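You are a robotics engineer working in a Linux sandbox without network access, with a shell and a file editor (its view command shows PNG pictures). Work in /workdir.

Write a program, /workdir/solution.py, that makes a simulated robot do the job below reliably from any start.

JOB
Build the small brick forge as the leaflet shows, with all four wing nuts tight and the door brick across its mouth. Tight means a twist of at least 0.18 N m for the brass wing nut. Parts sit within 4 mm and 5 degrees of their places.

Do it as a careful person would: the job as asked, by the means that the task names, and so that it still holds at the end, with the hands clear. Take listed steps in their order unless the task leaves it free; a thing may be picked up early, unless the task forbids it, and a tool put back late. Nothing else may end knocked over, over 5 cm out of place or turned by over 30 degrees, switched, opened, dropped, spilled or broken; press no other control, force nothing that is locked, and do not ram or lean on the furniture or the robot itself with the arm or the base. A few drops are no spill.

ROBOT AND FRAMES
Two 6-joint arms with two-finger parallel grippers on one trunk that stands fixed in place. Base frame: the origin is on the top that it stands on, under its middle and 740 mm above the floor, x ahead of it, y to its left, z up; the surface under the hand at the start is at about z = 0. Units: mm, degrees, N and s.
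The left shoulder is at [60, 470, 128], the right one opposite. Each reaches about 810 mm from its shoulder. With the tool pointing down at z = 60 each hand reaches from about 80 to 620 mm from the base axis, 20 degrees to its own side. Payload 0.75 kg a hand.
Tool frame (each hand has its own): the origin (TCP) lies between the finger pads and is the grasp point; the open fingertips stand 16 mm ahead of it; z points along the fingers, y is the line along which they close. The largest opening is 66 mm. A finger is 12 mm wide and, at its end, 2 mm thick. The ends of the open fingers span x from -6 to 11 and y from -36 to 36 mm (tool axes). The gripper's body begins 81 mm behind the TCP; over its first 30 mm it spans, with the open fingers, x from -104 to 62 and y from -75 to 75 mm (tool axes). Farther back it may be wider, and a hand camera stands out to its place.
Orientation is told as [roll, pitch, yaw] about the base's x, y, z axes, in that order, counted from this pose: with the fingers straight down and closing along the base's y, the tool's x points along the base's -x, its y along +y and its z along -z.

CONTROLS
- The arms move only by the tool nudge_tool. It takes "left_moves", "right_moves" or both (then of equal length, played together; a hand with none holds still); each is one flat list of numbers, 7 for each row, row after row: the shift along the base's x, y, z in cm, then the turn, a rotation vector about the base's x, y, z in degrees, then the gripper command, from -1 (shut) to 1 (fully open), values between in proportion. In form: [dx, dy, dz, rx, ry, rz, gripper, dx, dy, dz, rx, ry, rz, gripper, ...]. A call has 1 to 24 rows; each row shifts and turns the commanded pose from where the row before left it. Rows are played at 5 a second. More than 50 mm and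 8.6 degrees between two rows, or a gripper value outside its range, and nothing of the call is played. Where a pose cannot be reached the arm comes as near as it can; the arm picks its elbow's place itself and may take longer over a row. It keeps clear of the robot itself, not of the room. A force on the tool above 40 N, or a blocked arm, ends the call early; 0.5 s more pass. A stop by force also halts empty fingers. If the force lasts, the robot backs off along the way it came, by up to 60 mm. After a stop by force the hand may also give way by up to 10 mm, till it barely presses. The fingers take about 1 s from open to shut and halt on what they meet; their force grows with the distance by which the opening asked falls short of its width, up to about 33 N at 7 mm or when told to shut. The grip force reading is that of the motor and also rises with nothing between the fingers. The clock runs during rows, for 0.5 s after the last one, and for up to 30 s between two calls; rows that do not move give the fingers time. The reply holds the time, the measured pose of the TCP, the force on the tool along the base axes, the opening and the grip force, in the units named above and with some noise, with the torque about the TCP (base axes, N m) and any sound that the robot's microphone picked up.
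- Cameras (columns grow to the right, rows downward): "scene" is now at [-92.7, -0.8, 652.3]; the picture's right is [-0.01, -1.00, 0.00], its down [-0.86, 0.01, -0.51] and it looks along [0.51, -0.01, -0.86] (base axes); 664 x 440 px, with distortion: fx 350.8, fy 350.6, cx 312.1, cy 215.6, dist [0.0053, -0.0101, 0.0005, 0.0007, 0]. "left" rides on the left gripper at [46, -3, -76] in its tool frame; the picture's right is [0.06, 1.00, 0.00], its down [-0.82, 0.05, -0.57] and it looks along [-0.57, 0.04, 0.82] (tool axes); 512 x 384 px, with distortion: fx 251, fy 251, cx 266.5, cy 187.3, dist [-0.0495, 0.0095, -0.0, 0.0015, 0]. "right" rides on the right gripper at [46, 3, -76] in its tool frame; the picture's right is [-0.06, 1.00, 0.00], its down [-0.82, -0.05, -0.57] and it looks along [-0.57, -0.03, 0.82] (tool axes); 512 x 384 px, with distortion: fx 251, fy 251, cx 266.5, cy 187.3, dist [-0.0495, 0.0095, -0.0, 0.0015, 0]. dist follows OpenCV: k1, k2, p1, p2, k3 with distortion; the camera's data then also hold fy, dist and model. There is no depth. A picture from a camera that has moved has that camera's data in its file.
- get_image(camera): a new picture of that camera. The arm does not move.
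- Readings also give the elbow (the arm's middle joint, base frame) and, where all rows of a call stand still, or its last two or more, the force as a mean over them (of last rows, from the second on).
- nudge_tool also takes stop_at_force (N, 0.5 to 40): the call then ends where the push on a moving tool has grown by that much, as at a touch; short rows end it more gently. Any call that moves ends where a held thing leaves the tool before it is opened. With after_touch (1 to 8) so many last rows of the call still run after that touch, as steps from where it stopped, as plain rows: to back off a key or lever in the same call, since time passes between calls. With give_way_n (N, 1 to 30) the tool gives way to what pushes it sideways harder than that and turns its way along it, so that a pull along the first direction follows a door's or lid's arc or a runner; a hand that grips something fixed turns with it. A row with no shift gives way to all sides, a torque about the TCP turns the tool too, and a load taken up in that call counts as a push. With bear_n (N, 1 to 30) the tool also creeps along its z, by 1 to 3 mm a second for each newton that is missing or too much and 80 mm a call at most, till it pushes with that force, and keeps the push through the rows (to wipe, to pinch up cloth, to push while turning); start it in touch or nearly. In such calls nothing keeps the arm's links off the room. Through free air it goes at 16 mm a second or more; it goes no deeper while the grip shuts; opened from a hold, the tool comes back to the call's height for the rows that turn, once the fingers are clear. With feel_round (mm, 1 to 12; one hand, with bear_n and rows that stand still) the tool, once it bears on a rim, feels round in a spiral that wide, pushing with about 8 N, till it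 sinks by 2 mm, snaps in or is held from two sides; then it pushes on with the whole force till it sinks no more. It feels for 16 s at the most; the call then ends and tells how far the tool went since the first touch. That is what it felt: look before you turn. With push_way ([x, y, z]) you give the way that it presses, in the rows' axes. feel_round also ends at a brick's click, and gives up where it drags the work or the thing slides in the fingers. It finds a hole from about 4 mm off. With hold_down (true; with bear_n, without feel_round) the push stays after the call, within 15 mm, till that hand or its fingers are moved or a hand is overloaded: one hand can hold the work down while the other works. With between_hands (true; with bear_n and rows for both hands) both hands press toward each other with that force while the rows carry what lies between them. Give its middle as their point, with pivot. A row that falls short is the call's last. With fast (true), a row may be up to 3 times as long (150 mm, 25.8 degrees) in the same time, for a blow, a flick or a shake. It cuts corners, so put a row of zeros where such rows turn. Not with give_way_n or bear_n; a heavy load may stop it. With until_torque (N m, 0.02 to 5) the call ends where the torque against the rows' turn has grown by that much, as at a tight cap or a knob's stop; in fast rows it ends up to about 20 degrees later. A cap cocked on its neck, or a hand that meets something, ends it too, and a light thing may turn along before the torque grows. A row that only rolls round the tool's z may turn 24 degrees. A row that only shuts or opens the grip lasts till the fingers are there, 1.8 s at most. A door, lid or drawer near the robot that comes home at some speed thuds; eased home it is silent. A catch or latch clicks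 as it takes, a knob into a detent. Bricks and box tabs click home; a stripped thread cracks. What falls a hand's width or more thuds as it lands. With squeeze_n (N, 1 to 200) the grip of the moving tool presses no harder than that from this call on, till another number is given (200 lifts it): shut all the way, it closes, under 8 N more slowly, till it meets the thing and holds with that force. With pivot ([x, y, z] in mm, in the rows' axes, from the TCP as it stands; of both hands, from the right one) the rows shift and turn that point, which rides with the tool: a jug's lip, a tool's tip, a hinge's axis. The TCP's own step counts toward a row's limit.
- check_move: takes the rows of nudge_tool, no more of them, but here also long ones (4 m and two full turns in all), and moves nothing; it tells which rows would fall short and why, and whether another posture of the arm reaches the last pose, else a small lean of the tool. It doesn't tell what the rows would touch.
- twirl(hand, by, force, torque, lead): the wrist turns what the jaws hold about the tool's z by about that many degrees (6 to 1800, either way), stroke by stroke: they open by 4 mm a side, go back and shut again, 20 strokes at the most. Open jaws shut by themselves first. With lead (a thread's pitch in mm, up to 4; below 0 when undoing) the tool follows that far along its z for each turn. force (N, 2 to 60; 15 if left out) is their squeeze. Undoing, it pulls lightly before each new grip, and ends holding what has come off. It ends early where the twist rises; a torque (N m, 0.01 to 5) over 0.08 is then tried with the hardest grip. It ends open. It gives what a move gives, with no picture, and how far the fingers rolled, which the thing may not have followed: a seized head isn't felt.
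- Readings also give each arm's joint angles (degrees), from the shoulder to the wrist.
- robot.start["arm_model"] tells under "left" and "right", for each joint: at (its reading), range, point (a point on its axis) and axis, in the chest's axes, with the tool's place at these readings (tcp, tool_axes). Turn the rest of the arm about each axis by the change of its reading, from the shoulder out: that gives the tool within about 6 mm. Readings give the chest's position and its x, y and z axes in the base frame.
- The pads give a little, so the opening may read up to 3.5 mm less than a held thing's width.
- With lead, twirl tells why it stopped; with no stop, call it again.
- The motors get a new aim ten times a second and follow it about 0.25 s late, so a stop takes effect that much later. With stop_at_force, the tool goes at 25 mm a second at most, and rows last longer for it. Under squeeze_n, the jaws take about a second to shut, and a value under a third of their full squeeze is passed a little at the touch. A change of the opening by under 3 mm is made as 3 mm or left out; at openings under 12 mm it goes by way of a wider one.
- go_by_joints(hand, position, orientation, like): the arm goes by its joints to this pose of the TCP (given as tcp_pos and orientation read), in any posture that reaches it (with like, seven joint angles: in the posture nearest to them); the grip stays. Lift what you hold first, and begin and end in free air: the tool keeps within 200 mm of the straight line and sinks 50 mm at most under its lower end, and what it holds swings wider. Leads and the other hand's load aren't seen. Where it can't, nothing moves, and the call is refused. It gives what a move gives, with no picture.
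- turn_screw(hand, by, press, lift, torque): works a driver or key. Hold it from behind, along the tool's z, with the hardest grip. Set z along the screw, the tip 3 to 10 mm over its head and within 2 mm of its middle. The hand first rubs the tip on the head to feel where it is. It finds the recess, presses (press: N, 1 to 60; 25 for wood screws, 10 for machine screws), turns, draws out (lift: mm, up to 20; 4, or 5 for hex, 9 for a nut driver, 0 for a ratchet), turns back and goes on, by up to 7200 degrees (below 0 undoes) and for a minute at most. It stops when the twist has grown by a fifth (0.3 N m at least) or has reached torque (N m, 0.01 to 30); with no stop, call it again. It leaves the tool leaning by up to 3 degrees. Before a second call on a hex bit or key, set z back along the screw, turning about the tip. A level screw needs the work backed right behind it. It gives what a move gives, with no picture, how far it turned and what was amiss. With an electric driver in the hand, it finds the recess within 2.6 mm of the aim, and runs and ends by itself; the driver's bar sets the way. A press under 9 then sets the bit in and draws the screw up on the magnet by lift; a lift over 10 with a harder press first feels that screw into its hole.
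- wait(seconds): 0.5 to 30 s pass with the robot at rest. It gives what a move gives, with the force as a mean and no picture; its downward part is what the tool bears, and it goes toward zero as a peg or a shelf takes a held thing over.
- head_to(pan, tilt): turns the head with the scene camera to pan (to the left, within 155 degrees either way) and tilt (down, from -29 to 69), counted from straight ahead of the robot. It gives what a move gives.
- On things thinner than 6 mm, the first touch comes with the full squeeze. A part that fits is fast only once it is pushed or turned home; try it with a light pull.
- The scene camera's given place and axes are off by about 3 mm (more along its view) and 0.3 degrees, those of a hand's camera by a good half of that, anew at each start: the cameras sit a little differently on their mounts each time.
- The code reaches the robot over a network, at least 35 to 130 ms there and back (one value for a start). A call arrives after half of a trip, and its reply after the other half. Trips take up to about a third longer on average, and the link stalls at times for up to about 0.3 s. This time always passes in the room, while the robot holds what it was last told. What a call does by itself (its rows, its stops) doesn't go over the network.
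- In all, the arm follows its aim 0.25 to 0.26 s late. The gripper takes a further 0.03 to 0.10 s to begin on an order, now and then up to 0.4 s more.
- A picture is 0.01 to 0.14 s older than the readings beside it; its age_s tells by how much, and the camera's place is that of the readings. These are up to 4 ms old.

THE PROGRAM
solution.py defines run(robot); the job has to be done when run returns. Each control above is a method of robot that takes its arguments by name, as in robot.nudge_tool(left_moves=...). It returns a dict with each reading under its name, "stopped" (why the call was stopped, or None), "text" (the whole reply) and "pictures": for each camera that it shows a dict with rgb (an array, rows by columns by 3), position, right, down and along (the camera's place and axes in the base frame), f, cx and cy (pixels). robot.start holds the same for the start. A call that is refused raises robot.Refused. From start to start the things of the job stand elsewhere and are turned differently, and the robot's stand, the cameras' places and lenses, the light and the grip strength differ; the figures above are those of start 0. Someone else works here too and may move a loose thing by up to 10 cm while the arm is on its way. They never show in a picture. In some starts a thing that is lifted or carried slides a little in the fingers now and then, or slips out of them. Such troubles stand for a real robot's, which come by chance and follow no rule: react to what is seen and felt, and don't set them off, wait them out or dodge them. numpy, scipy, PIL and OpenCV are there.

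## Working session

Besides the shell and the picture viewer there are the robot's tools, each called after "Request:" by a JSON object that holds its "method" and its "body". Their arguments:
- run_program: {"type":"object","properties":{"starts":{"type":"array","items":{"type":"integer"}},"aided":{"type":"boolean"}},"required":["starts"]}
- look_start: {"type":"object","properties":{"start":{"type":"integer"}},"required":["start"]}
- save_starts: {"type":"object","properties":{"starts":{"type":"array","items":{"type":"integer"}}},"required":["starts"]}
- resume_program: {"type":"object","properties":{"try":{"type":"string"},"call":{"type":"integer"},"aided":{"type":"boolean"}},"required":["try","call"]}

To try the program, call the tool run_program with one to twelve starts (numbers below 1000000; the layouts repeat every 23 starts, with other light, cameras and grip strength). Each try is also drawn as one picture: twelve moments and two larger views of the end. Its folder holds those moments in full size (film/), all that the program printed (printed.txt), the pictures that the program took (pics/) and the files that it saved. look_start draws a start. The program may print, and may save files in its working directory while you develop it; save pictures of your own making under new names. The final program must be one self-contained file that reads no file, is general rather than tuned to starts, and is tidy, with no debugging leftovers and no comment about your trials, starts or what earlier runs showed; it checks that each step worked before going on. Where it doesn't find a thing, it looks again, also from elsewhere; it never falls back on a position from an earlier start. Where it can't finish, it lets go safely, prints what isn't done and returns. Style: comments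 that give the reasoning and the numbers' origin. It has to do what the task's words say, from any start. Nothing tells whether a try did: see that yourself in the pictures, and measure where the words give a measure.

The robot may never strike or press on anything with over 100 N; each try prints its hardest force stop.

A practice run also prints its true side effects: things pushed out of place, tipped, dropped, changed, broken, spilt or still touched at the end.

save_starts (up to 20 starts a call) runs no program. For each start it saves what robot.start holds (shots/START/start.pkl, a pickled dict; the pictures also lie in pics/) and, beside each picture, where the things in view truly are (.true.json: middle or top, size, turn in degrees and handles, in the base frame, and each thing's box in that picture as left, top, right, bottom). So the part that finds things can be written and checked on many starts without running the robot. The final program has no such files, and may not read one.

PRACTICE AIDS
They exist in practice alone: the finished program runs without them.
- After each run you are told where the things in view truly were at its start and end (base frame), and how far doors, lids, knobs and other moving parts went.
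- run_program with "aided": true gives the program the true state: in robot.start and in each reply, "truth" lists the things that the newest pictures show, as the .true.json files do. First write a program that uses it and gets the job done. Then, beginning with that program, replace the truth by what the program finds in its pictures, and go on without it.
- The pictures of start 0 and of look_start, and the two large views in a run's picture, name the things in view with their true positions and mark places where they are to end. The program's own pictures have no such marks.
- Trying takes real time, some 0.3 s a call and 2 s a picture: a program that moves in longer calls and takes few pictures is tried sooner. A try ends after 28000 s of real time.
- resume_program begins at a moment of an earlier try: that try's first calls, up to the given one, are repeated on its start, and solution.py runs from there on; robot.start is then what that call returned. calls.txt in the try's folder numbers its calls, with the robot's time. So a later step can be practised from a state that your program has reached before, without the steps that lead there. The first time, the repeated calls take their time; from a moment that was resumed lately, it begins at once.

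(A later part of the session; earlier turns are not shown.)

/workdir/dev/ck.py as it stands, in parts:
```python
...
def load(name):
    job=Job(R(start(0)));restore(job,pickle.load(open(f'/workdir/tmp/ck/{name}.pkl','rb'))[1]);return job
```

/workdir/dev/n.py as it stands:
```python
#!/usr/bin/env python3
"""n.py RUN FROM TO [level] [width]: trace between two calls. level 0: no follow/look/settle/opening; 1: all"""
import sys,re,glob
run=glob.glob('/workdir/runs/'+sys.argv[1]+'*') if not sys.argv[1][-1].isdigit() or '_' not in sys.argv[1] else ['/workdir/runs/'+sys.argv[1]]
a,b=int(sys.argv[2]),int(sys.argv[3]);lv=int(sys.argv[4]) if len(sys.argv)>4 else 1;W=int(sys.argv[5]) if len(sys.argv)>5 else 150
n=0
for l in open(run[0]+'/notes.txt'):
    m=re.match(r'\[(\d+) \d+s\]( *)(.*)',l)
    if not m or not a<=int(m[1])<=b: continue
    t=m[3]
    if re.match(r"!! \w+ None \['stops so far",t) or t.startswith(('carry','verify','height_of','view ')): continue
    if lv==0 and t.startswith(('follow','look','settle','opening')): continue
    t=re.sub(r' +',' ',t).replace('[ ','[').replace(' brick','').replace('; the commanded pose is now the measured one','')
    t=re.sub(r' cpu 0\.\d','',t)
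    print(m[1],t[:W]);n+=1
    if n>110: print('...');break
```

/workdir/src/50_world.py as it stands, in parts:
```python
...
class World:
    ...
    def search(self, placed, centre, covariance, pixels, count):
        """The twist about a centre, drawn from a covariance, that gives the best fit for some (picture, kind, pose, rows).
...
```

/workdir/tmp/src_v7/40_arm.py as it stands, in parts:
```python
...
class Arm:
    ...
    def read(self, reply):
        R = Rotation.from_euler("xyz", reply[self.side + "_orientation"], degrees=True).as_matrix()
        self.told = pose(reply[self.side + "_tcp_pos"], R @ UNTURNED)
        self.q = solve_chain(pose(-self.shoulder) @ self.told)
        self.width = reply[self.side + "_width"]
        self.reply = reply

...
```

```bash
cd /workdir; python3 dev/n.py 036_start180 436 600 9 190 | grep -v "look \|follow 1 14" | head -120
```

```text
436 follow 6 20 contact lag [-0.5 0.4 -0.9] at [390.2 -54.5 169. ] q3 44 F [-8.5, -12.2, -6.0] w 32.0
437 follow 1 6 contact lag [-0.5 -0.2 6.6] at [390.3 -54.7 169.4] q3 45 F [18.8, 22.1, 0.6] w 32.0
439 follow 3 14 lag [1.7 2.2 -0.1] at [387.4 -58. 198.3] q3 39 F [-11.7, -13.7, -6.9] w 42.0
439 screw_down wing nut@[389.7 -54. 147. ]/14
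441 height 6.75 wing nut@[390. -53.7 145.6]/15 [([320.0, -114.0, 74.0], -91.0), ([393.0, -56.0, 154.0], 14.0)]
441 run_down right wing nut@[390. -53.7 145.6]/15 [[-0.59 -0.81 0. ]
444 roll -141 -> 89.9 tips [53. 59. 141.3] [53.4 58.8 142.2] lean 0.5 q3 48 tw -0.0 w 17.0 16.6
447 height 6.22 wing nut@[389.9 -53.6 145.1]/176 [([320.0, -114.0, 74.0], -91.0), ([393.0, -56.0, 153.0], 175.0)]
447 run_down right wing nut@[389.9 -53.6 145.1]/176 [[-0.59 -0.81 0. ]
450 roll -122 -> 89.6 tips [52.2 60. 141.1] [53. 58. 141.6] lean 0.8 q3 48 tw 0.05 w 16.6 17.0
453 height 5.86 wing nut@[389.9 -53.7 144.7]/2 [([320.0, -114.0, 74.0], -91.0), ([393.0, -56.0, 153.0], 2.0)]
453 run_down right wing nut@[389.9 -53.7 144.7]/2 [[-0.59 -0.81 0. ]
456 roll -128 -> 89.5 tips [51.1 60.3 140.7] [52.6 57.8 141.7] lean 0.7 q3 48 tw 0.05 w 17.2 15.9
459 height 5.52 wing nut@[389.8 -53.6 144.4]/-180 [([320.0, -114.0, 74.0], -91.0), ([393.0, -56.0, 152.0], 180.0)]
459 run_down right wing nut@[389.8 -53.6 144.4]/-180 [[-0.59 -0.81 0. ]
462 roll -127 -> 89.4 tips [51.8 60.5 140.8] [52.5 58. 142.9] lean 0.6 q3 48 tw 0.07 w 17.0 17.4
466 roll -130 -> 89.6 tips [51.4 58.9 144.3] [52.6 57.5 143.4] lean 0.6 q3 48 tw 0.05 w 17.4 17.4
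470 roll -129 -> 89.5 tips [50.7 60. 145.7] [52.9 58. 148.1] lean 0.3 q3 47 tw 0.04 w 17.4 16.5
474 roll -129 -> 89.6 tips [50.4 60.9 147.4] [53.4 57.9 145.5] lean 0.3 q3 48 tw 0.07 w 17.6 15.6
478 roll -129 -> 89.7 tips [49.8 61.2 148.9] [53.3 57.9 144.9] lean 0.3 q3 48 tw 0.05 w 16.6 16.8
482 roll -129 -> 89.4 tips [49. 61.8 150.4] [53.3 57.9 149.5] lean 0.4 q3 48 tw 0.04 w 17.0 17.4
486 roll -130 -> 89.5 tips [49. 62.4 149.8] [53. 58.2 146.3] lean 0.3 q3 48 tw 0.03 w 17.8 16.2
489 height 1.83 wing nut@[389.8 -53.6 140.7]/0 [([320.0, -114.0, 74.0], -91.0), ([393.0, -56.0, 149.0], 0.0)]
489 run_down right wing nut@[389.8 -53.6 140.7]/0 [[-0.59 -0.81 0. ]
492 roll -127 -> 89.6 tips [51.9 59.9 140.5] [52.5 57.6 141.6] lean 0.4 q3 49 tw -0.0 w 17.3 17.0
496 !! nudge_tool stopped in row 12 (right hand): the torque grew by the amount asked ['stopped in row 12 (right hand): the torque grew by the amount asked'] 
496 roll -129 -> 55.3 STOP tips [51.3 59.6 145.9] [53.6 58.7 143.6] lean 0.3 q3 49 tw -0.01 w 16.9 16.6
499 height 1.34 wing nut@[389.6 -53.7 140.2]/30 [([320.0, -114.0, 74.0], -91.0), ([393.0, -56.0, 148.0], 30.0)]
499 tighten right wing nut@[389.6 -53.7 140.2]/30 [[-0.59 -0.81 0. ]
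501 follow 1 10 contact lag [-0.5 -0. 1.8] at [390.1 -53.7 157.4] q3 49 F [13.1, 15.6, 4.1] w 23.7
501 settle [-0.4 0. 1.8 0. -0.4 -0.3] -> [-0.4 0.01 1.83 0.04 -0.37 -0.26] 0 calls
503 !! nudge_tool stopped in row 4 (right hand): the torque grew by the amount asked ['stopped in row 4 (right hand): the torque grew by the amount asked'] 
503 roll -156 -> -126.6 STOP tips [51.3 59.1 141.5] [50.3 59.1 141.9] lean 0.5 q3 49 tw 0.03 w 13.1 13.3
504 roll -127 -> -124.3 tips [50.3 59.1 141.9] [50.1 59.2 141.9] lean 0.5 q3 49 tw 0.27 w 13.3 13.5
505 roll -124 -> -120.8 tips [50.1 59.2 141.9] [49.9 59.5 141.9] lean 0.5 q3 49 tw 0.34 w 13.5 13.9
506 roll -121 -> -117.2 tips [49.9 59.5 141.9] [49.8 59.7 141.8] lean 0.4 q3 49 tw 0.37 w 13.9 14.0
507 roll -117 -> -113.5 tips [49.8 59.7 141.8] [49.7 59.8 141.8] lean 0.4 q3 49 tw 0.41 w 14.0 14.0
508 roll -113 -> -109.8 tips [49.7 59.8 141.8] [49.8 59.9 141.8] lean 0.5 q3 49 tw 0.48 w 14.0 14.0
511 follow 1 42 lag [-0.8 0.4 3.3] at [390.5 -54.2 183.8] q3 42 F [-11.7, -12.2, -6.9] w 42.1
512 height 0.78 wing nut@[390. -53.8 139.7]/18 [([320.0, -114.0, 74.0], -91.0), ([393.0, -56.0, 148.0], 19.0)]
513 CHECKPOINT step 11 call 513
513 step 11
514 inspect wing nut@[438.6 -429.9 0. ]/0
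516 follow 4 42 lag [0.5 -2.4 -1.5] at [411.9 -416.5 78.9] q3 123 F [1.7, 0.8, 4.2] w 66.0
517 found [('wing nut@[438.6 -425.3 8.3]/17', 0.84)]
518 route [3.309104726571189,Stop(right <[444. -442.7 16.6] y107 t142> o45 d0),Goal(<[421.8 -401. 3.2] y167 t20> False),Stop(right <[419.8 -409.7 21.1] y-103 t126> o42 d0)] cpu 6.6
518 grasp wing nut@[438.6 -425.3 8.3]/17 Stop(right <[444. -442.7 16.6] y107 t142> o45 d0)
519 follow 2 42 lag [0.1 2.8 0.9] at [443.9 -445.4 65.7] q3 98 F [1.9, -1.0, 4.0] w 45.0
521 follow 3 14 lag [0.6 2.8 0.7] at [442.4 -445.3 37.9] q3 100 F [1.1, 0.0, 3.4] w 45.0
524 settle [1.6 2.4 1.4 0.7 -0.2 -0.2] -> [-0.23 -0.35 0.03 -0.41 0.32 0.13] 1 calls
525 follow 1 10 contact lag [-0. -0.1 0. ] at [444.1 -442.5 22. ] q3 101 F [0.3, 0.6, 2.1] w 45.0
525 settle [0. -0.2 -0.9 -0.2 -0.3 0.1] -> [0.03 -0.18 -0.89 -0.2 -0.26 0.09] 0 calls
526 follow 1 6 contact lag [0.1 0.5 -0.3] at [442.3 -442.7 16.4] q3 101 F [-5.7, 1.2, 3.1] w 45.0
527 opening (24.5,) 32.1 17.3
528 follow 3 14 lag [-0.4 1. 0. ] at [442.8 -443.6 46.1] q3 100 F [0.4, 0.5, -6.2] w 32.1
529 place Goal(<[421.8 -401. 3.2] y167 t20> False) Stop(right <[419.8 -409.7 21.1] y-103 t126> o42 d0)
531 follow 2 30 lag [0.2 -0.4 0.2] at [420.4 -407.7 41.5] q3 123 F [0.9, -1.0, 2.7] w 32.1
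532 follow 2 9 lag [-0.5 2.1 0.3] at [421.1 -410.3 23.4] q3 123 F [0.9, -0.5, 3.5] w 32.1
533 follow 1 9.0 contact lag [-1.1 0.1 -1.1] at [421.3 -410.1 21.8] q3 123 F [-0.3, -1.6, 3.3] w 32.1
534 opening (42,) 42.1 0.0
535 follow 4 14 lag [-0.8 -0. -0.9] at [421. -409.4 66. ] q3 122 F [-0.2, 0.7, -4.9] w 42.1
536 inspect wing nut@[421.8 -401. 3.2]/167
537 follow 2 42 lag [0.1 -0.6 -1.1] at [400.6 -419.4 78.5] q3 125 F [8.2, -1.3, -0.9] w 66.0
538 found [('wing nut@[422.2 -403.9 -0. ]/167', 0.91)]
539 route [0.0,Stop(right <[422.2 -403.9 24. ] y-103 t180> o53 d0),Goal(<[388.3 -172. 139. ] y44 t0> True),Stop(right <[388.3 -172. 163. ] y134 t180> o42 d0)]
539 grasp wing nut@[422.3 -403.9 -0. ]/167 Stop(right <[422.2 -403.9 24. ] y-103 t180> o53 d0)
540 follow 1 42 lag [0. -0.5 0.4] at [422.2 -403.4 73.6] q3 110 F [-7.6, -1.4, -0.7] w 53.0
542 follow 3 14 lag [-0.6 0.9 -0.1] at [422.6 -405.1 46.1] q3 112 F [1.9, 0.4, 3.6] w 53.0
544 follow 2 14 lag [1.2 -1.6 0.6] at [420.9 -402.8 33.4] q3 114 F [1.7, 0.3, 4.2] w 53.0
547 settle [1.2 -1.6 0.6 -0.2 -0. -0.3] -> [0.54 1.1 0.61 0.07 0.02 0.14] 3 calls
548 follow 1 10 contact lag [0.5 -0.4 0.1] at [421.6 -403.9 25.9] q3 114 F [1.6, -0.1, 5.1] w 53.0
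549 settle [0.5 -0.5 -1.9 -0.4 0.2 -0.4] -> [-0.22 -0.19 -0.16 -0.44 0.73 0.02] 1 calls
550 opening (0,) 32.0 21.2
551 follow 3 14 lag [0.4 0.4 -0.3] at [421.7 -404.9 54.2] q3 113 F [0.5, -0.4, -6.6] w 32.0
552 place Goal(<[388.3 -172. 139. ] y44 t0> True) Stop(right <[388.3 -172. 163. ] y134 t180> o42 d0)
553 follow 3 30 lag [1. -2.7 0.5] at [387.1 -169. 183.4] q3 77 F [0.4, 1.9, 3.0] w 32.0
554 start_thread right . 9.037579576717292
555 follow 1 12 lag [-1.1 1.3 -0.3] at [389.1 -173.4 174.9] q3 80 F [10.7, 8.6, 3.2] w 32.0
560 settle [-1.1 1.2 -0.4 0.3 0.1 -0.3] -> [0.27 -0.41 -0.48 -0.08 -0.24 -0.04] 4 calls
561 follow 1 6 contact lag [-0.5 0.6 -1.8] at [388.9 -172.1 169.3] q3 80 F [-7.0, -6.3, 3.9] w 32.0
562 follow 6 20 contact lag [-0.5 0.2 -1.1] at [388.7 -172.2 169.1] q3 80 F [-4.9, -5.8, 1.0] w 32.0
563 follow 1 6 contact lag [-0.7 -0.3 6.7] at [388.8 -172.3 169.4] q3 80 F [11.4, 10.2, -4.4] w 32.0
565 follow 3 14 lag [-0.4 0.2 0.4] at [389.1 -172.6 196.4] q3 75 F [0.7, 0.5, -4.6] w 42.0
...
```

```bash
cd /workdir; python3 dev/fk.py runs/036_start1{75,77,78,79,80,81,82} runs/035_* | head -30; python3 dev/n.py 036_start179 880 960 9 200 | head -90
```

```text
949
k 0 139 z0 [-4.7 -4.2  3.   9.3 10.9] z1 [-4.1 -2.8  1.9  7.3  9.1] off0 [1.1 1.8 2.5 2.5] off1 [1.9 2.8 3.4 3.5]
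k 1 89 z0 [-1.9  1.6  5.6  7.2  9.5] z1 [-0.6  0.7  3.5  5.5  7.3] off0 [0.9 1.5 2.3 2.4] off1 [2.  2.7 3.  3. ]
k 2 77 z0 [0.8 2.4 5.2 6.7 8.8] z1 [1.3 2.6 4.1 5.  6.7] off0 [1.2 1.9 2.  2. ] off1 [1.9 2.6 3.  3. ]
k 3 77 z0 [ 0.5  3.2  5.2  7.4 12.8] z1 [1.  2.8 4.  5.2 8.8] off0 [1.8 2.3 2.8 3.5] off1 [ 1.9  2.7  5.1 10.6]
k 4 74 z0 [-1.5  3.3  5.2  8.1 10.2] z1 [1.5 3.  4.2 5.4 8.2] off0 [2.  2.8 3.5 4.2] off1 [1.8 2.3 3.  3.2]
k 5 72 z0 [0.  3.  5.3 7.2 9.7] z1 [0.1 2.4 3.9 5.2 7.5] off0 [2.3 3.1 3.8 3.8] off1 [1.5 2.4 3.5 4.6]
k 6 65 z0 [-0.1  3.4  5.8  9.4 10.2] z1 [ 0.3  2.8  4.1  6.6 10.3] off0 [2.6 3.6 4.5 4.8] off1 [ 1.7  2.2 15.1 19.9]
low 356 z0 [-0.4  1.9  5.6  8.  11.7] z1 [ 0.2  2.2  4.2  6.  14.7]
moved [ 0.5  1.4  2.9  4.2  6.  24.7]
036_start175 661 k 0 [  1.    2.1  -0.6   2.7   4.  -10.5   3.  195.1] False (8.6, 47.0, 0.14, 16.6, 15.1) 10.1
036_start175 688 k 0 [  1.2   2.5  -1.3   3.5   4.  -10.7   4.4 191.3] False (13.0, 45.0, 0.13, 17.2, 15.1) 9.5
036_start175 831 k 6 [  3.8   4.8   0.5   9.2  -1.2  -0.5   6.7 219.5] False (0.7, 76.0, 0.05, 17.4, 17.2) 6.1
036_start175 964 k 6 [  3.8  -1.1   3.4   9.2   2.8  -2.1   8.  218.7] False (0.5, 45.0, 0.07, 17.2, 17.2) 6.7
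036_start178 491 k 5 [  3.7   3.3  -1.2   9.3  -2.2  -4.    6.1 219. ] False (10.2, 43.0, 0.02, 17.5, 17.0) 6.2
036_start178 495 k 6 [  3.   -2.3  -1.2  -2.8 -17.2 -10.1  -1.  144.9] True (8.9, 44.0, -0.04, 18.7, 17.0) 17.4
036_start179 788 k 4 [  4.6  -2.3   3.5   9.2   1.8  -0.7   8.1 218.6] False (0.7, 73.0, 0.09, 17.5, 17.3) 5.9
036_start179 896 k 3 [  5.4  -0.3   3.5   8.6   2.9 -10.2   8.8 201. ] True (0.8, 99.0, -0.01, 17.3, 17.1) 14.1
036_start180 482 k 5 [  2.4  -2.    2.8   9.    2.3  -1.1   8.1 218.4] False (0.4, 48.0, 0.04, 17.0, 17.4) 5.8
036_start180 486 k 6 [  1.8  -2.    3.4   9.    2.   -0.8   5.5 219.5] False (0.3, 48.0, 0.03, 17.8, 16.2) 5.8
035_start139 484 k 6 [  1.6  -1.4   2.9  10.   16.3 -14.3   8.2 218. ] False (6.0, 43.0, 0.15, 17.2, 18.0) 24.7
035_start140 430 k 6 [  3.3   3.3  -2.9   9.9   0.    2.    8.5 218.6] False (2.1, 43.0, 0.06, 17.2, 17.3) 5.9
035_start140 723 k 0 [ 4.5 -1.2  2.   1.4  3.4  0.6  2.2 54.4] True (19.2, 45.0, 0.05, 17.7, 15.6) 4.8
035_start146 664 k 5 [  0.6   1.6   0.9   2.6   2.6  -5.5  10.6 154.2] True (11.7, 43.0, -0.03, 17.0, 16.6) 6.5
035_start149 893 k 6 [  3.4  -2.    3.5  10.2   8.4  -9.   10.3 196.5] True (0.7, 62.0, -0.01, 17.7, 17.7) 16.3
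035_start160 490 k 6 [  3.   -1.6   2.5   9.6   3.2  -1.1   6.9 218.6] False (6.3, 44.0, 0.06, 16.7, 17.5) 6.0
035_start160 904 k 6 [  3.3  -3.    2.4   9.5   1.4  -1.    6.1 219.5] False (0.9, 93.0, 0.02, 17.5, 17.1) 5.6

036_start175 428 [ 7.7  1.1 -0.1 -3.7 -1.8 -1.7 -3.9 99.4] (0.7, 49.0)
036_start175 434 [  6.6   1.2  -0.3  -1.9  -1.7  -1.4  -2.2 216.3] (0.7, 49.0)
880 follow 1 14 lag [-0.7 0. 1. ] at [282.7 -174.5 193. ] q3 94 F [3.8, 7.2, 1.7] w 41.8
881 look right corr [0.2 -0.2 -0.2] 0.1 base:0.75 burner:0.98 wing n:0.86 roof b:0.51 strap:0.97 roof b:1.00 strap:1.00 wall b:0.86 wall b:0.91 short :1.00 wing n:0.96(0.6,0.5)
881 height 7.31 wing nut@[281.8 -174.5 146.4]/4 [([309.0, -113.0, 74.0], -86.0), ([284.0, -174.0, 154.0], -176.0), ([378.0, -49.0, 148.0], 137.0)]
881 run_down right wing nut@[281.8 -174.5 146.4]/4 [[-0.61 -0.79 0. ]
884 roll -132 -> 89.2 tips [-49.7 -57.8 155.2] [-48.5 -61.1 153.4] lean 0.5 q3 99 tw 0.07 w 16.8 17.2
888 roll -129 -> 89.5 tips [-51.4 -57.7 152.6] [-49.5 -60.8 150.1] lean 0.4 q3 99 tw 0.05 w 17.2 16.4
892 roll -129 -> 89.9 tips [-51.4 -57.6 151.4] [-49. -60.4 149.5] lean 0.5 q3 99 tw 0.03 w 17.4 16.9
896 !! nudge_tool stopped in row 13 (right hand): the torque grew by the amount asked ['stopped in row 13 (right hand): the torque grew by the amount asked'] 
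896 roll -129 -> 72.0 STOP tips [-51.3 -55.5 153. ] [-48.1 -69.2 153.2] lean 0.8 q3 99 tw -0.01 w 17.3 17.1
899 follow 1 42 lag [5.6 3.8 21.5] at [276.2 -178.4 169.4] q3 97 F [-10.6, -13.4, -24.5] w 42.6
900 look right corr [-0.1 0.2 -0.2] 0.1 burner:0.90 roof b:0.20 strap:0.49 wing n:0.14
900 FORGE MOVED [6.2 3.9] [0.81, 0.89, 0.14]
901 look right corr [0. -0. 0.1] 0.0 burner:0.91 roof b:0.83 strap:0.89 wing n:0.28
902 look right corr [0. 0. 0.] 0.0 burner:0.90 roof b:0.83 strap:0.92 wing n:0.30
902 TROUBLE the wing nut does not show on its rod
902 recover
905 look scene roof b:0.72 burner:0.92 roof b:0.64 strap:0.75 wall b:0.20 wall b:0.52 strap:0.62 wall b:0.11 wall b:0.16 door b:0.94 short :0.40 short :0.50 base:0.48
905 seek wing nut
905 survey
906 !! nudge_tool stopped in row 3 (right hand): the force on the tool passed its limit at 40 N (the readings are from after the stop) ['stops so far: 1, the hardest at 40 N', 'stopped in row 3 (right han
906 TROUBLE the right arm was stopped: stopped in row 3 (right hand): the force on the tool passed its limit at 40 N (the readings are from after the stop)
906 recover
909 look scene base:0.45 roof b:0.66 burner:0.88 strap:0.73 roof b:0.61 wall b:0.11 wall b:0.56 strap:0.61 wall b:0.21 wall b:0.25 short :0.27 short :0.69
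909 seek wing nut
909 survey
910 !! nudge_tool stopped in row 5 (right hand): the force on the tool passed its limit at 40 N (the readings are from after the stop) ['stops so far: 2, the hardest at 40 N', 'stopped in row 5 (right han
910 TROUBLE the right arm was stopped: stopped in row 5 (right hand): the force on the tool passed its limit at 40 N (the readings are from after the stop)
910 recover
913 look scene base:0.18 burner:0.85 roof b:0.43 strap:0.39 roof b:0.40 wall b:0.35 strap:0.46 wall b:0.21 wall b:0.28 door b:1.00 wall b:0.15 short :0.33 short :0.69
913 seek wing nut
913 survey
915 follow 1 42 lag [5.4 -4.2 0.1] at [224.6 -535.8 269.9] q3 114 F [4.8, -1.3, 2.5] w 42.1
917 look scene base:0.08 burner:0.72 roof b:0.30 roof b:0.24 strap:0.33 strap:0.31 wall b:0.22 wall b:0.04 door b:0.92 wall b:0.19 wall b:0.27 short :0.31 short :0.40
919 look scene base:0.10 roof b:0.22 burner:0.78 roof b:0.25 strap:0.41 strap:0.35 wall b:0.12 wall b:0.02 wall b:0.17 door b:0.84 wall b:0.21 short :0.50 short :0.42
921 look scene base:0.09 burner:0.68 roof b:0.21 roof b:0.26 strap:0.29 strap:0.34 wall b:0.23 wall b:0.02 door b:0.97 wall b:0.22 wall b:0.27 short :0.29 short :0.31
921 inspect wing nut@[402. -294.7 0. ]/0
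923 follow 1 42 lag [-3.4 -0.7 1.4] at [429.8 -295.4 74.2] q3 89 F [-8.6, -3.5, -0.5] w 66.0
924 look right corr [0.2 0.2 -0.6] 0.2 base:0.15 burner:0.64 wall b:0.17 wall b:0.06
924 search_forge wing nut <[402. -294.7 0. ] y0 t0>
924 TROUBLE the wing nut is not where it was seen
924 recover
927 look scene base:0.09 burner:0.70 roof b:0.21 roof b:0.26 strap:0.27 strap:0.31 wall b:0.25 wall b:0.04 door b:0.97 wall b:0.22 wall b:0.27 short :0.29 short :0.38
927 inspect wing nut@[402.4 -294.3 0. ]/0
928 follow 1 42 lag [0.4 0.6 -0.9] at [426.5 -296.2 76.4] q3 90 F [10.5, 4.7, -2.3] w 66.0
929 look right corr [0. 0.1 -0. ] 0.0 base:0.17 burner:0.61 wall b:0.17 wall b:0.07
929 search_forge wing nut <[402.4 -294.3 0. ] y0 t0>
929 TROUBLE the wing nut is not where it was seen
929 recover
932 look scene base:0.10 burner:0.69 roof b:0.21 roof b:0.25 strap:0.28 strap:0.31 wall b:0.25 wall b:0.02 door b:0.97 wall b:0.19 wall b:0.27 short :0.29 short :0.31
932 inspect wing nut@[402.5 -293.9 0. ]/0
933 follow 1 42 lag [-0.5 -0.2 -0.7] at [427.4 -295. 76.2] q3 90 F [-5.5, -2.7, 1.7] w 66.0
934 look right corr [-0. 0.1 -0. ] 0.0 base:0.16 burner:0.62 wall b:0.14 wall b:0.07
934 search_forge wing nut <[402.5 -293.9 0. ] y0 t0>
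934 TROUBLE the wing nut is not where it was seen
934 recover
937 look scene base:0.09 burner:0.68 roof b:0.21 roof b:0.29 strap:0.25 strap:0.32 wall b:0.26 wall b:0.02 door b:0.94 wall b:0.22 wall b:0.27 short :0.29 short :0.31
937 inspect wing nut@[402.5 -294.1 0. ]/0
938 follow 1 42 lag [0.4 -0. 0.7] at [426.6 -295.4 74.9] q3 90 F [-9.2, -4.1, -0.6] w 66.0
939 look right corr [0.1 0.1 0.1] 0.0 base:0.18 burner:0.62 wall b:0.17 wall b:0.07
939 search_forge wing nut <[402.5 -294.1 0. ] y0 t0>
939 TROUBLE the wing nut is not where it was seen
939 recover
942 look scene base:0.10 burner:0.69 roof b:0.21 roof b:0.26 strap:0.23 strap:0.32 wall b:0.26 wall b:0.02 door b:0.97 wall b:0.18 wall b:0.27 short :0.29 short :0.54
942 inspect wing nut@[402.3 -294.4 0. ]/0
943 follow 1 42 lag [-1. 0.3 -0.1] at [427.7 -296. 75.7] q3 89 F [11.0, 3.9, -1.2] w 66.0
944 look right corr [0. 0.1 0. ] 0.0 base:0.16 burner:0.66 wall b:0.15 wall b:0.13
944 search_forge wing nut <[402.3 -294.4 0. ] y0 t0>
944 TROUBLE the wing nut is not where it was seen
944 recover
947 look scene base:0.09 burner:0.68 roof b:0.21 roof b:0.25 strap:0.27 strap:0.31 wall b:0.25 wall b:0.02 door b:1.00 wall b:0.21 wall b:0.27 short :0.29 short :0.38
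947 inspect wing nut@[402.4 -294.4 0. ]/0
948 follow 1 42 lag [0.5 -0. -1.1] at [426.3 -295.8 76.7] q3 90 F [10.1, 5.6, -0.8] w 66.0
949 look right corr [0. 0. -0.] 0.0 base:0.14 burner:0.63 wall b:0.20 wall b:0.00
949 search_forge wing nut <[402.4 -294.4 0. ] y0 t0>
949 TROUBLE the wing nut is not where it was seen
949 recover
952 look scene base:0.09 burner:0.68 roof b:0.24 roof b:0.26 strap:0.27 strap:0.30 wall b:0.26 wall b:0.04 door b:0.97 wall b:0.27 wall b:0.28 short :0.29 short :0.38
952 inspect wing nut@[402.5 -294.2 0. ]/0
953 follow 1 42 lag [1.5 -1.4 1.6] at [425.4 -294.2 74. ] q3 90 F [-5.9, -3.2, -0.4] w 66.0
954 look right corr [0. 0. 0.] 0.0 base:0.16 burner:0.61 wall b:0.14 wall b:0.12
954 search_forge wing nut <[402.5 -294.2 0. ] y0 t0>
954 TROUBLE the wing nut is not where it was seen
954 recover
957 look scene base:0.09 burner:0.69 roof b:0.20 roof b:0.27 strap:0.25 strap:0.29 wall b:0.23 wall b:0.02 door b:1.00 wall b:0.21 wall b:0.27 short :0.29 short :0.31
957 inspect wing nut@[402. -294.2 0. ]/0
958 follow 1 42 lag [-0.3 1. -0. ] at [426.7 -296.5 75.6] q3 90 F [9.4, 5.1, -2.1] w 66.0
959 look right corr [0. 0. -0.] 0.0 base:0.13 burner:0.62 wall b:0.18 wall b:0.00
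959 search_forge wing nut <[402. -294.2 0. ] y0 t0>
959 TROUBLE the wing nut is not where it was seen
959 recover
```

```bash
cd /workdir; grep -n -B3 -A3 "limit at" runs/036_start182/notes.txt | cut -c1-330 | head -40; grep -m3 "leaflet" runs/036_start182/notes.txt | cut -c1-400; python3 - <<'P'
import pickle
f=open('runs/036_start182/pics.pkl','rb')
n=0
while True:
    try: c,cam,meta,truth,_=pickle.load(f)
    except EOFError: break
    for t in truth or []:
        if 'leaf' in t['name'] and n<3: print(c,cam,t); n+=1
P
cat dev/lf3.py | head -40
```

```text
1061-[944 1662s]     follow 3 14  lag [ 0.9 -0.7  2.5] at [653.2 185.9 104.2] q3 51 F [4.0, -1.9, -9.2] w 18.9
1062-[945 1662s]     look left corr [ 0. -0. -0.] 0.0 door b*:0.89(2.5,0.9) cpu 0.3
1063-[945 1662s]     place Goal(<[233.4 120.6   0. ] y-55 t0> False) Stop(left <[234.3 125.7  74.4] y-100 t145> o26 d0)
1064:[946 1665s]         !! nudge_tool stopped in row 9 (left hand): the force on the tool passed its limit at 40 N (the readings are from after the stop); the commanded pose is now the measured one ['stops so far: 1, the hardest at 40 N', 'stopped in row 9 (left hand): the force on the tool passed its limit at 40 N (the reading
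1065:[946 1665s]       TROUBLE the left arm was stopped: stopped in row 9 (left hand): the force on the tool passed its limit at 40 N (the readings are from after the stop); the commanded pose is now the measured one
1066-[946 1665s]   recover
1067-[947 1666s]       !! wait None ['stops so far: 1, the hardest at 40 N'] 
1068-[948 1668s]       !! wait None ['stops so far: 1, the hardest at 40 N'] 
1069-[948 1668s]   route [3.70418257442343,Stop(left <[644.4 189.9 153.4] y-43 t147> o0 d0),Goal(<[216.9 106.7   0. ] y109 t0> False),Stop(left <[215.  102.1  76.8] y64 t144> o26 d0)] cpu 5.0
1070-[948 1668s]   carry door brick@[643.9 188.5  76.5]/0 [3.70418257442343,Stop(left <[644.4 189.9 153.4] y-43 t147> o0 d0),Goal(<[216.9 106.7   0. ] y109 t0> False),Stop(left <[215.  102.1  76.8] y64 t144> o26 d0)]
1071-[948 1668s]     place Goal(<[216.9 106.7   0. ] y109 t0> False) Stop(left <[215.  102.1  76.8] y64 t144> o26 d0)
1072:[949 1675s]         !! nudge_tool stopped in row 5 (left hand): the force on the tool passed its limit at 40 N (the readings are from after the stop); the commanded pose is now the measured one ['stops so far: 2, the hardest at 40 N', 'stopped in row 5 (left hand): the force on the tool passed its limit at 40 N (the reading
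1073:[949 1675s]       TROUBLE the left arm was stopped: stopped in row 5 (left hand): the force on the tool passed its limit at 40 N (the readings are from after the stop); the commanded pose is now the measured one
1074-[949 1675s]   recover
1075-[950 1676s]       !! wait None ['stops so far: 2, the hardest at 40 N'] 
1076-[951 1677s]       !! wait None ['stops so far: 2, the hardest at 40 N'] 
[8 12s]   found [('base@[332.1 -89.6  -0. ]/6', 0.91), ('leaflet@[560.  -88.7  -0. ]/1', 0.71)] cpu 0.9
[988 1758s] END [('base@[332.7 -90.3  -0.2]/6', False), ('leaflet@[560.  -88.7  -0. ]/1', False), ('holder@[427.2 321.2  -0. ]/-88', False), ('wall brick@[326.  -31.9  85.8]/6', True), ('wall brick@[ 338.6 -148.9   85.8]/6', True), ('wall brick@[326.3 -31.8  53.9]/6', True), ('wall brick@[ 338.7 -148.3   54. ]/6', True), ('short brick@[390.1 -83.7  85.8]/96', True), ('short brick@[391.  -83.1  53.
516 scene {'name': 'brick forge leaflet', 'centre': [664.0, -90.0, 133.0], 'size': [420.0, 193.0, 265.0], 'yaw': -90.0, 'tilt': 0, 'foot_top_z': [0.0, 265.0]}
754 scene {'name': 'brick forge leaflet', 'centre': [664.0, -90.0, 133.0], 'size': [420.0, 193.0, 265.0], 'yaw': -90.0, 'tilt': 0, 'foot_top_z': [0.0, 265.0]}
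758 right {'name': 'brick forge leaflet', 'centre': [664.0, -90.0, 133.0], 'size': [420.0, 193.0, 265.0], 'yaw': -90.0, 'tilt': 0, 'foot_top_z': [0.0, 265.0]}
from tools import *
outs=[]
ref=None
for n in ('018','016','014','007'):
    c=load(f'../runs/005_start0/pics/{n}_right');im=cv2.undistort(c.rgb,c.K,c.dist)
    g=cv2.cvtColor(im,cv2.COLOR_RGB2GRAY).astype(np.float32)
    if ref is None:
        cv2.imwrite('../tmp/a.png',cv2.resize((255*(im[40:220,180:360,::-1]/160.).clip(0,1)**0.7).astype(np.uint8),None,fx=6,fy=6,interpolation=cv2.INTER_CUBIC));break
```

```bash
cd /workdir; sed -n '1045,1090p' runs/036_start182/notes.txt | sed 's/stopped in row [0-9]* (left hand): the force on the tool passed its limit at 40 N (the readings are from after the stop); the commanded pose is now the measured one//g' | cut -c1-260; ls runs/036_start182/; grep -n "^94[4-9]\|^95[0-3]" runs/036_start182/calls.txt | cut -c1-1500
```

```text
[933 1640s] step 16
[934 1640s]   look scene  base:0.94 roof b:0.85 burner:0.92 strap:1.00 wall b:0.50 wall b:0.79 burner:0.83 wall b:0.68 door b:0.75 wall b:0.73 roof b:0.69 cpu 0.2
[934 1640s]   route [5.447450823181509,Stop(left <[654.  185.5  74.4] y-45 t145> o39 d0),Goal(<[233.4 120.6   0. ] y-55 t0> False),Stop(left <[234.3 125.7  74.4] y-100 t145> o26 d0)] cpu 6.8
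[934 1640s]   carry door brick@[657.8 182.1  -0. ]/1 [5.447450823181509,Stop(left <[654.  185.5  74.4] y-45 t145> o39 d0),Goal(<[233.4 120.6   0. ] y-55 t0> False),Stop(left <[234.3 125.7  74.4] y-100 t145> o26 d0)]
[934 1640s]     grasp door brick@[657.8 182.1  -0. ]/1 Stop(left <[654.  185.5  74.4] y-45 t145> o39 d0)
[935 1652s]       follow 6 42  lag [ 2.4  0.7 -7.6] at [651.6 184.8 132. ] q3 47 F [14.1, -6.0, 2.2] w 38.9
[935 1652s]       verify left door brick@[657.8 182.1  -0. ]/1 <[657.8 182.1  -0. ] y1 t0>
[936 1652s]         look left corr [ 0.  -0.2 -0.1] 0.0 door b:0.93 cpu 0.2
[937 1654s]       follow 3 14  lag [0.2 0.7 2.4] at [653.5 184.5  93.9] q3 51 F [1.1, -0.5, 3.0] w 38.9
[937 1654s]       verify left door brick@[657.6 181.8  -0. ]/1 <[657.8 182.1  -0. ] y1 t0>
[938 1654s]         look left corr [-0.   0.   0.2] 0.0 door b:0.93 cpu 0.1
[939 1655s]       follow 1 14  lag [ 0.6 -0.1  2. ] at [653.2 185.2 102.4] q3 48 F [1.0, -0.5, -4.8] w 38.9
[939 1655s]       settle [ 0.6 -0.1  2.  -0.5 -0.7  0. ] -> [ 0.63 -0.07  1.97 -0.52 -0.7   0.04] 0 calls
[940 1657s]       follow 3 10 contact lag [ 0.7  0.5 -3.4] at [653.2 184.6  79.8] q3 54 F [6.0, -2.9, 2.3] w 38.9
[942 1659s]       settle [ 0.5  0.5 -5.5  0.1  0.6 -0.1] -> [ 0.7  -0.91 -0.89  0.07  0.79 -0.38] 2 calls
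[943 1660s]       opening (0,) 18.9 33.5
[944 1662s]     follow 3 14  lag [ 0.9 -0.7  2.5] at [653.2 185.9 104.2] q3 51 F [4.0, -1.9, -9.2] w 18.9
[945 1662s]     look left corr [ 0. -0. -0.] 0.0 door b*:0.89(2.5,0.9) cpu 0.3
[945 1662s]     place Goal(<[233.4 120.6   0. ] y-55 t0> False) Stop(left <[234.3 125.7  74.4] y-100 t145> o26 d0)
[946 1665s]         !! nudge_tool  ['stops so far: 1, the hardest at 40 N', ''] [([-9.2, 4.5, -5.3], 41.4), ([0.9, 0.4, 0.2], 111.5)]
[946 1665s]       TROUBLE the left arm was stopped: 
[946 1665s]   recover
[947 1666s]       !! wait None ['stops so far: 1, the hardest at 40 N'] 
[948 1668s]       !! wait None ['stops so far: 1, the hardest at 40 N'] 
[948 1668s]   route [3.70418257442343,Stop(left <[644.4 189.9 153.4] y-43 t147> o0 d0),Goal(<[216.9 106.7   0. ] y109 t0> False),Stop(left <[215.  102.1  76.8] y64 t144> o26 d0)] cpu 5.0
[948 1668s]   carry door brick@[643.9 188.5  76.5]/0 [3.70418257442343,Stop(left <[644.4 189.9 153.4] y-43 t147> o0 d0),Goal(<[216.9 106.7   0. ] y109 t0> False),Stop(left <[215.  102.1  76.8] y64 t144> o26 d0)]
[948 1668s]     place Goal(<[216.9 106.7   0. ] y109 t0> False) Stop(left <[215.  102.1  76.8] y64 t144> o26 d0)
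[949 1675s]         !! nudge_tool  ['stops so far: 2, the hardest at 40 N', ''] [([-13.6, 5.9, -5.7], 47.4), ([-0.5, -1.0, 0.4], 111.5)]
[949 1675s]       TROUBLE the left arm was stopped: 
[949 1675s]   recover
[950 1676s]       !! wait None ['stops so far: 2, the hardest at 40 N'] 
[951 1677s]       !! wait None ['stops so far: 2, the hardest at 40 N'] 
[951 1677s]   route [3.680660036388513,Stop(left <[628.9 197.2 134.1] y-43 t151> o0 d0),Goal(<[195.6  94.8   0. ] y98 t0> False),Stop(left <[192.8  90.6  76.8] y54 t144> o26 d0)] cpu 4.8
[951 1677s]   carry door brick@[623.6 198.2  57.4]/1 [3.680660036388513,Stop(left <[628.9 197.2 134.1] y-43 t151> o0 d0),Goal(<[195.6  94.8   0. ] y98 t0> False),Stop(left <[192.8  90.6  76.8] y54 t144> o26 d0)]
[951 1677s]     place Goal(<[195.6  94.8   0. ] y98 t0> False) Stop(left <[192.8  90.6  76.8] y54 t144> o26 d0)
[952 1688s]         !! nudge_tool None ['stops so far: 2, the hardest at 40 N'] 
[953 1693s]         !! nudge_tool None ['stops so far: 2, the hardest at 40 N'] 
[954 1698s]         !! nudge_tool None ['stops so far: 2, the hardest at 40 N'] 
[954 1698s]       follow 32 30  lag [-1.   2.   0.2] at [193.8  88.6 102.6] q3 79 F [0.2, 0.8, -0.5] w 18.8
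[955 1698s]       look left corr [-0.  -0.2 -0. ] 0.0 base:0.79 door b*:0.89 cpu 0.2
[956 1700s]         !! nudge_tool None ['stops so far: 2, the hardest at 40 N'] 
[956 1700s]       follow 3 9  lag [-0.5  0.7  1.5] at [193.5  90.1  77.1] q3 82 F [0.9, -2.3, -0.3] w 18.8
[957 1701s]         !! nudge_tool None ['stops so far: 2, the hardest at 40 N'] 
[957 1701s]       follow 1 9.0 contact lag [-0.   0.1 -1.4] at [193.5  90.2  77. ] q3 82 F [-2.1, 3.9, -0.2] w 18.8
[958 1702s]         !! nudge_tool None ['stops so far: 2, the hardest at 40 N'] 
[958 1702s]       opening (25.8,) 25.9 0.0
calls.txt
film
film.png
moves.pkl
notes.txt
ov
pics
pics.pkl
printed.txt
solution.py
944:944 1661.8 s nudge_tool
945:945 1661.9 s get_image
946:946 1665.3 s nudge_tool
947:947 1666.4 s wait
948:948 1667.5 s wait
949:949 1674.7 s nudge_tool
950:950 1675.7 s wait
951:951 1676.8 s wait
952:952 1687.9 s nudge_tool
953:953 1693.3 s nudge_tool
```

```bash
cd /workdir; python3 - <<'P'
import re,glob,numpy as np
L=[];S=[]
for f in glob.glob('runs/03[56]_*/notes.txt'):
    ls=open(f).read().split('\n')
    for i,l in enumerate(ls):
        if re.search(r'\]\s+tighten',l):
            for m in ls[i+1:i+4]:
                g=re.search(r'follow 1 10 contact lag \[([^\]]*)\]',m)
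                if g: L.append([float(x) for x in g[1].split()]); break
L=np.array(L);print(len(L));print('xy',np.percentile(np.hypot(L[:,0],L[:,1]),[10,50,90,99,100]).round(1));print('z',np.percentile(L[:,2],[0,1,10,50,90,99,100]).round(1))
P
python3 dev/n.py 036_start175 640 720 9 200 | grep -v "look \|follow 1 14" | head -70
```

```text
91
xy [0.2 0.5 1.1 1.6 3.7]
z [-2.3 -1.8 -0.4  0.7  1.5  2.1  2.2]
640 follow 1 10 contact lag [-1.2 0.1 -0.6] at [417.5 -34.5 159. ] q3 47 F [11.8, 14.0, 4.3] w 24.2
641 settle [-1.3 0.1 -0.6 0. 0.3 -0.1] -> [-0.89 0.36 -0.6 -0.06 -0.02 0. ] 1 calls
643 !! nudge_tool stopped in row 5 (right hand): the torque grew by the amount asked ['stopped in row 5 (right hand): the torque grew by the amount asked'] 
643 roll -110 -> -89.3 STOP tips [51.7 -60.1 143.3] [49.4 -58.3 144.5] lean 9.8 q3 47 tw -0.04 w 13.0 12.2
644 roll -89 -> -87.1 tips [49.4 -58.3 144.5] [49.4 -58.1 144.7] lean 9.8 q3 47 tw 0.2 w 12.2 12.5
645 roll -87 -> -83.3 tips [49.4 -58.1 144.7] [49.3 -57.8 144.5] lean 9.9 q3 47 tw 0.31 w 12.5 12.7
646 roll -83 -> -79.4 tips [49.3 -57.8 144.5] [49.1 -56.8 144.8] lean 10.0 q3 47 tw 0.32 w 12.7 13.0
647 roll -79 -> -75.4 tips [49.1 -56.8 144.8] [48.6 -56.1 144.9] lean 10.0 q3 47 tw 0.26 w 13.0 12.5
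648 roll -75 -> -73.0 tips [48.6 -56.1 144.9] [48.6 -55.9 145. ] lean 10.2 q3 47 tw 0.53 w 12.5 12.7
650 follow 1 42 lag [-2.1 3.5 4.1] at [418.1 -38.2 184.3] q3 41 F [-11.1, -15.2, -6.2] w 41.9
651 height 0.87 wing nut@[417.5 -33.1 139.8]/-23 [([342.0, 23.0, 74.0], -88.0)]
651 tighten right wing nut@[417.5 -33.1 139.8]/-23 [[-0.63 -0.77 0.11]
653 follow 1 10 contact lag [-0. 0.6 -0.4] at [416.3 -35.1 159. ] q3 47 F [13.6, 15.9, 4.0] w 23.9
653 settle [-0. 0.6 -0.4 0. 0. 0.2] -> [-0.01 0.57 -0.38 0.03 0.02 0.16] 0 calls
655 !! nudge_tool stopped in row 4 (right hand): the torque grew by the amount asked ['stopped in row 4 (right hand): the torque grew by the amount asked'] 
655 roll -106 -> -84.9 STOP tips [51.1 -59.8 142.8] [47.1 -55.4 143.6] lean 10.1 q3 48 tw -0.07 w 13.0 12.7
657 follow 1 42 lag [-3.6 4.6 3.2] at [419.7 -39.4 185.2] q3 40 F [-11.9, -14.4, -6.1] w 41.6
658 height 0.97 wing nut@[417.5 -33. 139.9]/-23 [([342.0, 23.0, 74.0], -88.0)]
658 run_down right wing nut@[417.5 -33. 139.9]/-23 [[-0.63 -0.77 0.11]
661 roll -106 -> 89.1 tips [53.1 -59.6 142.7] [55. -69.5 143. ] lean 8.6 q3 47 tw 0.14 w 16.6 15.1
664 FORGE MOVED [13.3 5.3] [1.0, 1.0, 0.79, 0.86, 0.68, 0.15]
665 height 1.17 wing nut@[429.1 -16.1 140.1]/161 [([349.0, 33.0, 74.0], -82.0)]
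665 run_down right wing nut@[429.1 -16.1 140.1]/161 [[-0.63 -0.77 0.11]
668 !! nudge_tool stopped in row 5 (right hand): the torque grew by the amount asked ['stopped in row 5 (right hand): the torque grew by the amount asked'] 
668 roll -110 -> -70.7 STOP tips [52.3 -59. 144.3] [50.6 -56.9 146.3] lean 10.1 q3 31 tw 0.37 w 17.2 14.8
671 height 0.96 wing nut@[428.9 -16.4 139.9]/155 [([349.0, 33.0, 74.0], -83.0)]
671 tighten right wing nut@[428.9 -16.4 139.9]/155 [[-0.63 -0.77 0.11]
673 follow 1 10 contact lag [-0.9 0.5 -0.8] at [428.6 -18.4 159.5] q3 33 F [8.9, 10.0, 1.9] w 23.7
673 settle [-0.9 0.6 -0.8 0.1 0.2 0.1] -> [-0.9 0.56 -0.79 0.09 0.16 0.07] 0 calls
675 !! nudge_tool stopped in row 4 (right hand): the torque grew by the amount asked ['stopped in row 4 (right hand): the torque grew by the amount asked'] 
675 roll -104 -> -86.1 STOP tips [51.9 -60.2 143. ] [50.4 -59.1 143.9] lean 9.6 q3 33 tw -0.02 w 13.0 12.7
676 roll -86 -> -83.9 tips [50.4 -59.1 143.9] [50.4 -58.9 144. ] lean 9.6 q3 33 tw 0.25 w 12.7 12.7
677 roll -84 -> -80.4 tips [50.4 -58.9 144. ] [50.4 -58.4 144.1] lean 9.7 q3 33 tw 0.31 w 12.7 13.3
678 roll -80 -> -76.5 tips [50.4 -58.4 144.1] [50.3 -57.6 143.8] lean 9.9 q3 33 tw 0.34 w 13.3 13.5
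679 roll -77 -> -72.1 tips [50.3 -57.6 143.8] [49.3 -55.4 143.7] lean 10.0 q3 33 tw 0.28 w 13.5 13.0
680 TROUBLE the right arm does not reach that far
680 recover
683 screw_down wing nut@[428.9 -16.4 139.8]/133
685 height 1.24 wing nut@[429. -16.5 140.2]/153 [([349.0, 33.0, 74.0], -83.0)]
685 run_down right wing nut@[429. -16.5 140.2]/153 [[-0.62 -0.77 0.15]
688 roll -102 -> 89.3 tips [53.5 -60.3 143.7] [55. -69.7 144.6] lean 13.0 q3 45 tw 0.13 w 17.2 15.1
691 FORGE MOVED [11.3 4. ] [1.0, 0.68, 0.81, 0.65, 0.21]
692 height 1.32 wing nut@[438.5 -2.5 140.4]/-22 [([355.0, 41.0, 74.0], -78.0)]
692 run_down right wing nut@[438.5 -2.5 140.4]/-22 [[-0.62 -0.77 0.15]
695 !! nudge_tool stopped in row 5 (right hand): the torque grew by the amount asked ['stopped in row 5 (right hand): the torque grew by the amount asked'] 
695 roll -106 -> -61.6 STOP tips [52.5 -59. 143.3] [51.7 -56.8 147.9] lean 14.4 q3 30 tw 0.04 w 17.2 16.1
698 height 0.95 wing nut@[438.5 -2.8 140. ]/-34 [([355.0, 41.0, 74.0], -78.0)]
698 tighten right wing nut@[438.5 -2.8 140. ]/-34 [[-0.62 -0.77 0.15]
700 follow 1 10 contact lag [-0.4 -0.3 -1.6] at [437.2 -4.5 160.2] q3 31 F [14.5, 18.0, 5.0] w 23.9
700 settle [-0.4 -0.3 -1.6 -0. 0.2 0.1] -> [-0.41 -0.28 -1.64 -0.01 0.19 0.14] 0 calls
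701 follow 1 6 lag [-0.5 -0.4 -1.5] at [437.7 -4. 160.1] q3 31 F [7.2, 8.9, 10.7] w 23.9
702 follow 1 6 lag [0. 0.2 -1.5] at [437.7 -4.1 160.1] q3 31 F [-10.9, -13.8, 0.1] w 23.7
703 follow 1 6 lag [0. 0.1 -1.5] at [437.7 -4.1 160. ] q3 32 F [7.2, 9.3, 14.3] w 24.2
705 !! nudge_tool stopped in row 4 (right hand): the torque grew by the amount asked ['stopped in row 4 (right hand): the torque grew by the amount asked'] 
705 roll -95 -> -78.5 STOP tips [51.7 -60.2 143.2] [52. -61.7 143.9] lean 13.5 q3 31 tw -0.09 w 13.3 13.0
706 roll -79 -> -75.8 tips [52. -61.7 143.9] [52. -61.9 144.2] lean 13.4 q3 31 tw 0.06 w 13.0 13.0
707 roll -76 -> -72.2 tips [52. -61.9 144.2] [51.8 -61.7 144.2] lean 13.4 q3 31 tw 0.15 w 13.0 13.0
708 roll -72 -> -69.9 tips [51.8 -61.7 144.2] [51.8 -61.4 144.4] lean 13.5 q3 31 tw 0.39 w 13.0 13.3
709 roll -70 -> -66.1 tips [51.8 -61.4 144.4] [52. -61.2 144.2] lean 13.5 q3 31 tw 0.43 w 13.3 13.8
711 TROUBLE the right arm does not reach that far
711 recover
714 screw_down wing nut@[438.5 -2.8 139.9]/-53
715 follow 1 42 lag [1.2 -2.8 2.1] at [434.5 -3.4 187.5] q3 34 F [14.5, 18.3, 6.3] w 41.6
716 height 1.57 wing nut@[438.6 -2.9 140.6]/-45 [([355.0, 41.0, 74.0], -78.0)]
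716 run_down right wing nut@[438.6 -2.9 140.6]/-45 [[-0.6 -0.77 0.19]
719 !! nudge_tool stopped in row 5 (right hand): the torque grew by the amount asked ['stopped in row 5 (right hand): the torque grew by the amount asked'] 
719 roll -84 -> -40.8 STOP tips [51.3 -58.4 144.4] [54.6 -60.8 146.5] lean 18.2 q3 43 tw 0.08 w 16.6 20.3
```

```bash
cd /workdir; grep -n -B14 -A6 "limit at" runs/036_start177/notes.txt | sed 's/stopped in row [0-9]* ([a-z]* hand): the force on the tool passed its limit at 40 N (the readings are from after the stop)//g' | cut -c1-230 | head -50; grep -c "limit at" runs/03[56]*/notes.txt
```

```text
674-[557 980s]   route [6.516222019816444,Stop(right <[ 112.5 -289.    16.3] y128 t180> o53 d0),Goal(<[  79.3 -286.2    9.3] y-111 t112> False),Stop(right <[  68.9 -282.2   17.3] y-21 t180> o42 d0)] cpu 3.7
675-[557 980s]   carry wing nut@[ 105.7 -280.2    8.3]/38 [6.516222019816444,Stop(right <[ 112.5 -289.    16.3] y128 t180> o53 d0),Goal(<[  79.3 -286.2    9.3] y-111 t112> False),Stop(right <[  68.9 -282.2   17.3] y-21 t180> o42 d
676-[557 980s]     grasp wing nut@[ 105.7 -280.2    8.3]/38 Stop(right <[ 112.5 -289.    16.3] y128 t180> o53 d0)
677-[558 987s]       follow 1 42  lag [-1.8 -1.4 -1.3] at [ 114.3 -287.6   67.5] q3 144 F [2.0, 5.5, -0.2] w 52.8
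678-[558 987s]       verify right wing nut@[ 105.7 -280.2    8.3]/38 <[ 105.7 -280.2    8.3] y38 t112>
679-[559 987s]         look right corr [-0.8 -0.3 -0.4] 0.1 base:0.61 burner:0.83 wing n:0.93(1.3,0.3) cpu 0.1
680-[560 988s]       follow 3 14  lag [0.9 1.4 0.4] at [ 112.8 -290.7   37.9] q3 148 F [-0.9, 1.2, 4.0] w 52.8
681-[560 988s]       verify right wing nut@[ 106.9 -280.6    8.3]/38 <[ 105.7 -280.2    8.3] y38 t112>
682-[561 988s]         look right corr [ 0.1  0.1 -0.2] 0.0 wing n:0.96 cpu 0.1
683-[562 990s]       follow 1 14  lag [0.6 0.4 0.8] at [ 113.3 -289.8   25.5] q3 149 F [-0.7, 1.4, 4.8] w 52.8
684-[562 990s]       settle [ 0.6  0.4  0.8  0.2 -0.1  0.1] -> [ 0.6   0.42  0.84  0.16 -0.09  0.11] 0 calls
685-[563 991s]       follow 1 10 contact lag [-0.1  0.3  1. ] at [ 114.7 -287.2   20.7] q3 150 F [-0.5, 1.3, 4.6] w 52.8
686-[563 991s]       settle [-0.1  0.3  0.2  0.1  0.   0.1] -> [-0.09  0.32  0.16  0.08  0.05  0.13] 0 calls
687-[564 992s]       follow 1 6 contact lag [-0.6 -1.8 -2.6] at [ 114.5 -288.1   18.4] q3 150 F [-2.0, -9.6, 23.4] w 53.6
688:[565 993s]         !! nudge_tool ; the commanded pose is now the measured one ['stops so far: 1, the hardest at 40 N', '; the commanded pose is now the measured one'] [([1.1, 0.2, -0.3], 112.9), ([-0.5, -1.6, 1.5], 149.6)]
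689-[565 993s]       opening (24.5,) 32.0 18.8
690-[566 995s]       !! nudge_tool None ['stops so far: 1, the hardest at 40 N'] 
691-[566 995s]     follow 3 14  lag [-0.2  1.  -0.4] at [ 112.5 -290.4   48.7] q3 147 F [-0.2, 1.2, -5.6] w 32.0
692-[567 995s]     look right corr [ 0.1 -0.2  0.1] 0.0 base:0.92 wing n*:0.95(1.4,1.5) cpu 0.2
693-[567 995s]     place Goal(<[  79.3 -286.2    9.3] y-111 t112> False) Stop(right <[  68.9 -282.2   17.3] y-21 t180> o42 d0)
694-[568 1000s]         !! nudge_tool None ['stops so far: 1, the hardest at 40 N'] 
runs/035_start139/notes.txt:0
runs/035_start140/notes.txt:0
runs/035_start141/notes.txt:2
runs/035_start142/notes.txt:0
runs/035_start143/notes.txt:0
runs/035_start144/notes.txt:2
runs/035_start146/notes.txt:0
runs/035_start149/notes.txt:0
runs/035_start151/notes.txt:0
runs/035_start153/notes.txt:0
runs/035_start157/notes.txt:0
runs/035_start160/notes.txt:0
runs/036_start161/notes.txt:0
runs/036_start168/notes.txt:0
runs/036_start170/notes.txt:0
runs/036_start171/notes.txt:0
runs/036_start173/notes.txt:0
runs/036_start175/notes.txt:0
runs/036_start177/notes.txt:1
runs/036_start178/notes.txt:0
runs/036_start179/notes.txt:4
runs/036_start180/notes.txt:0
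runs/036_start181/notes.txt:0
runs/036_start182/notes.txt:4
```

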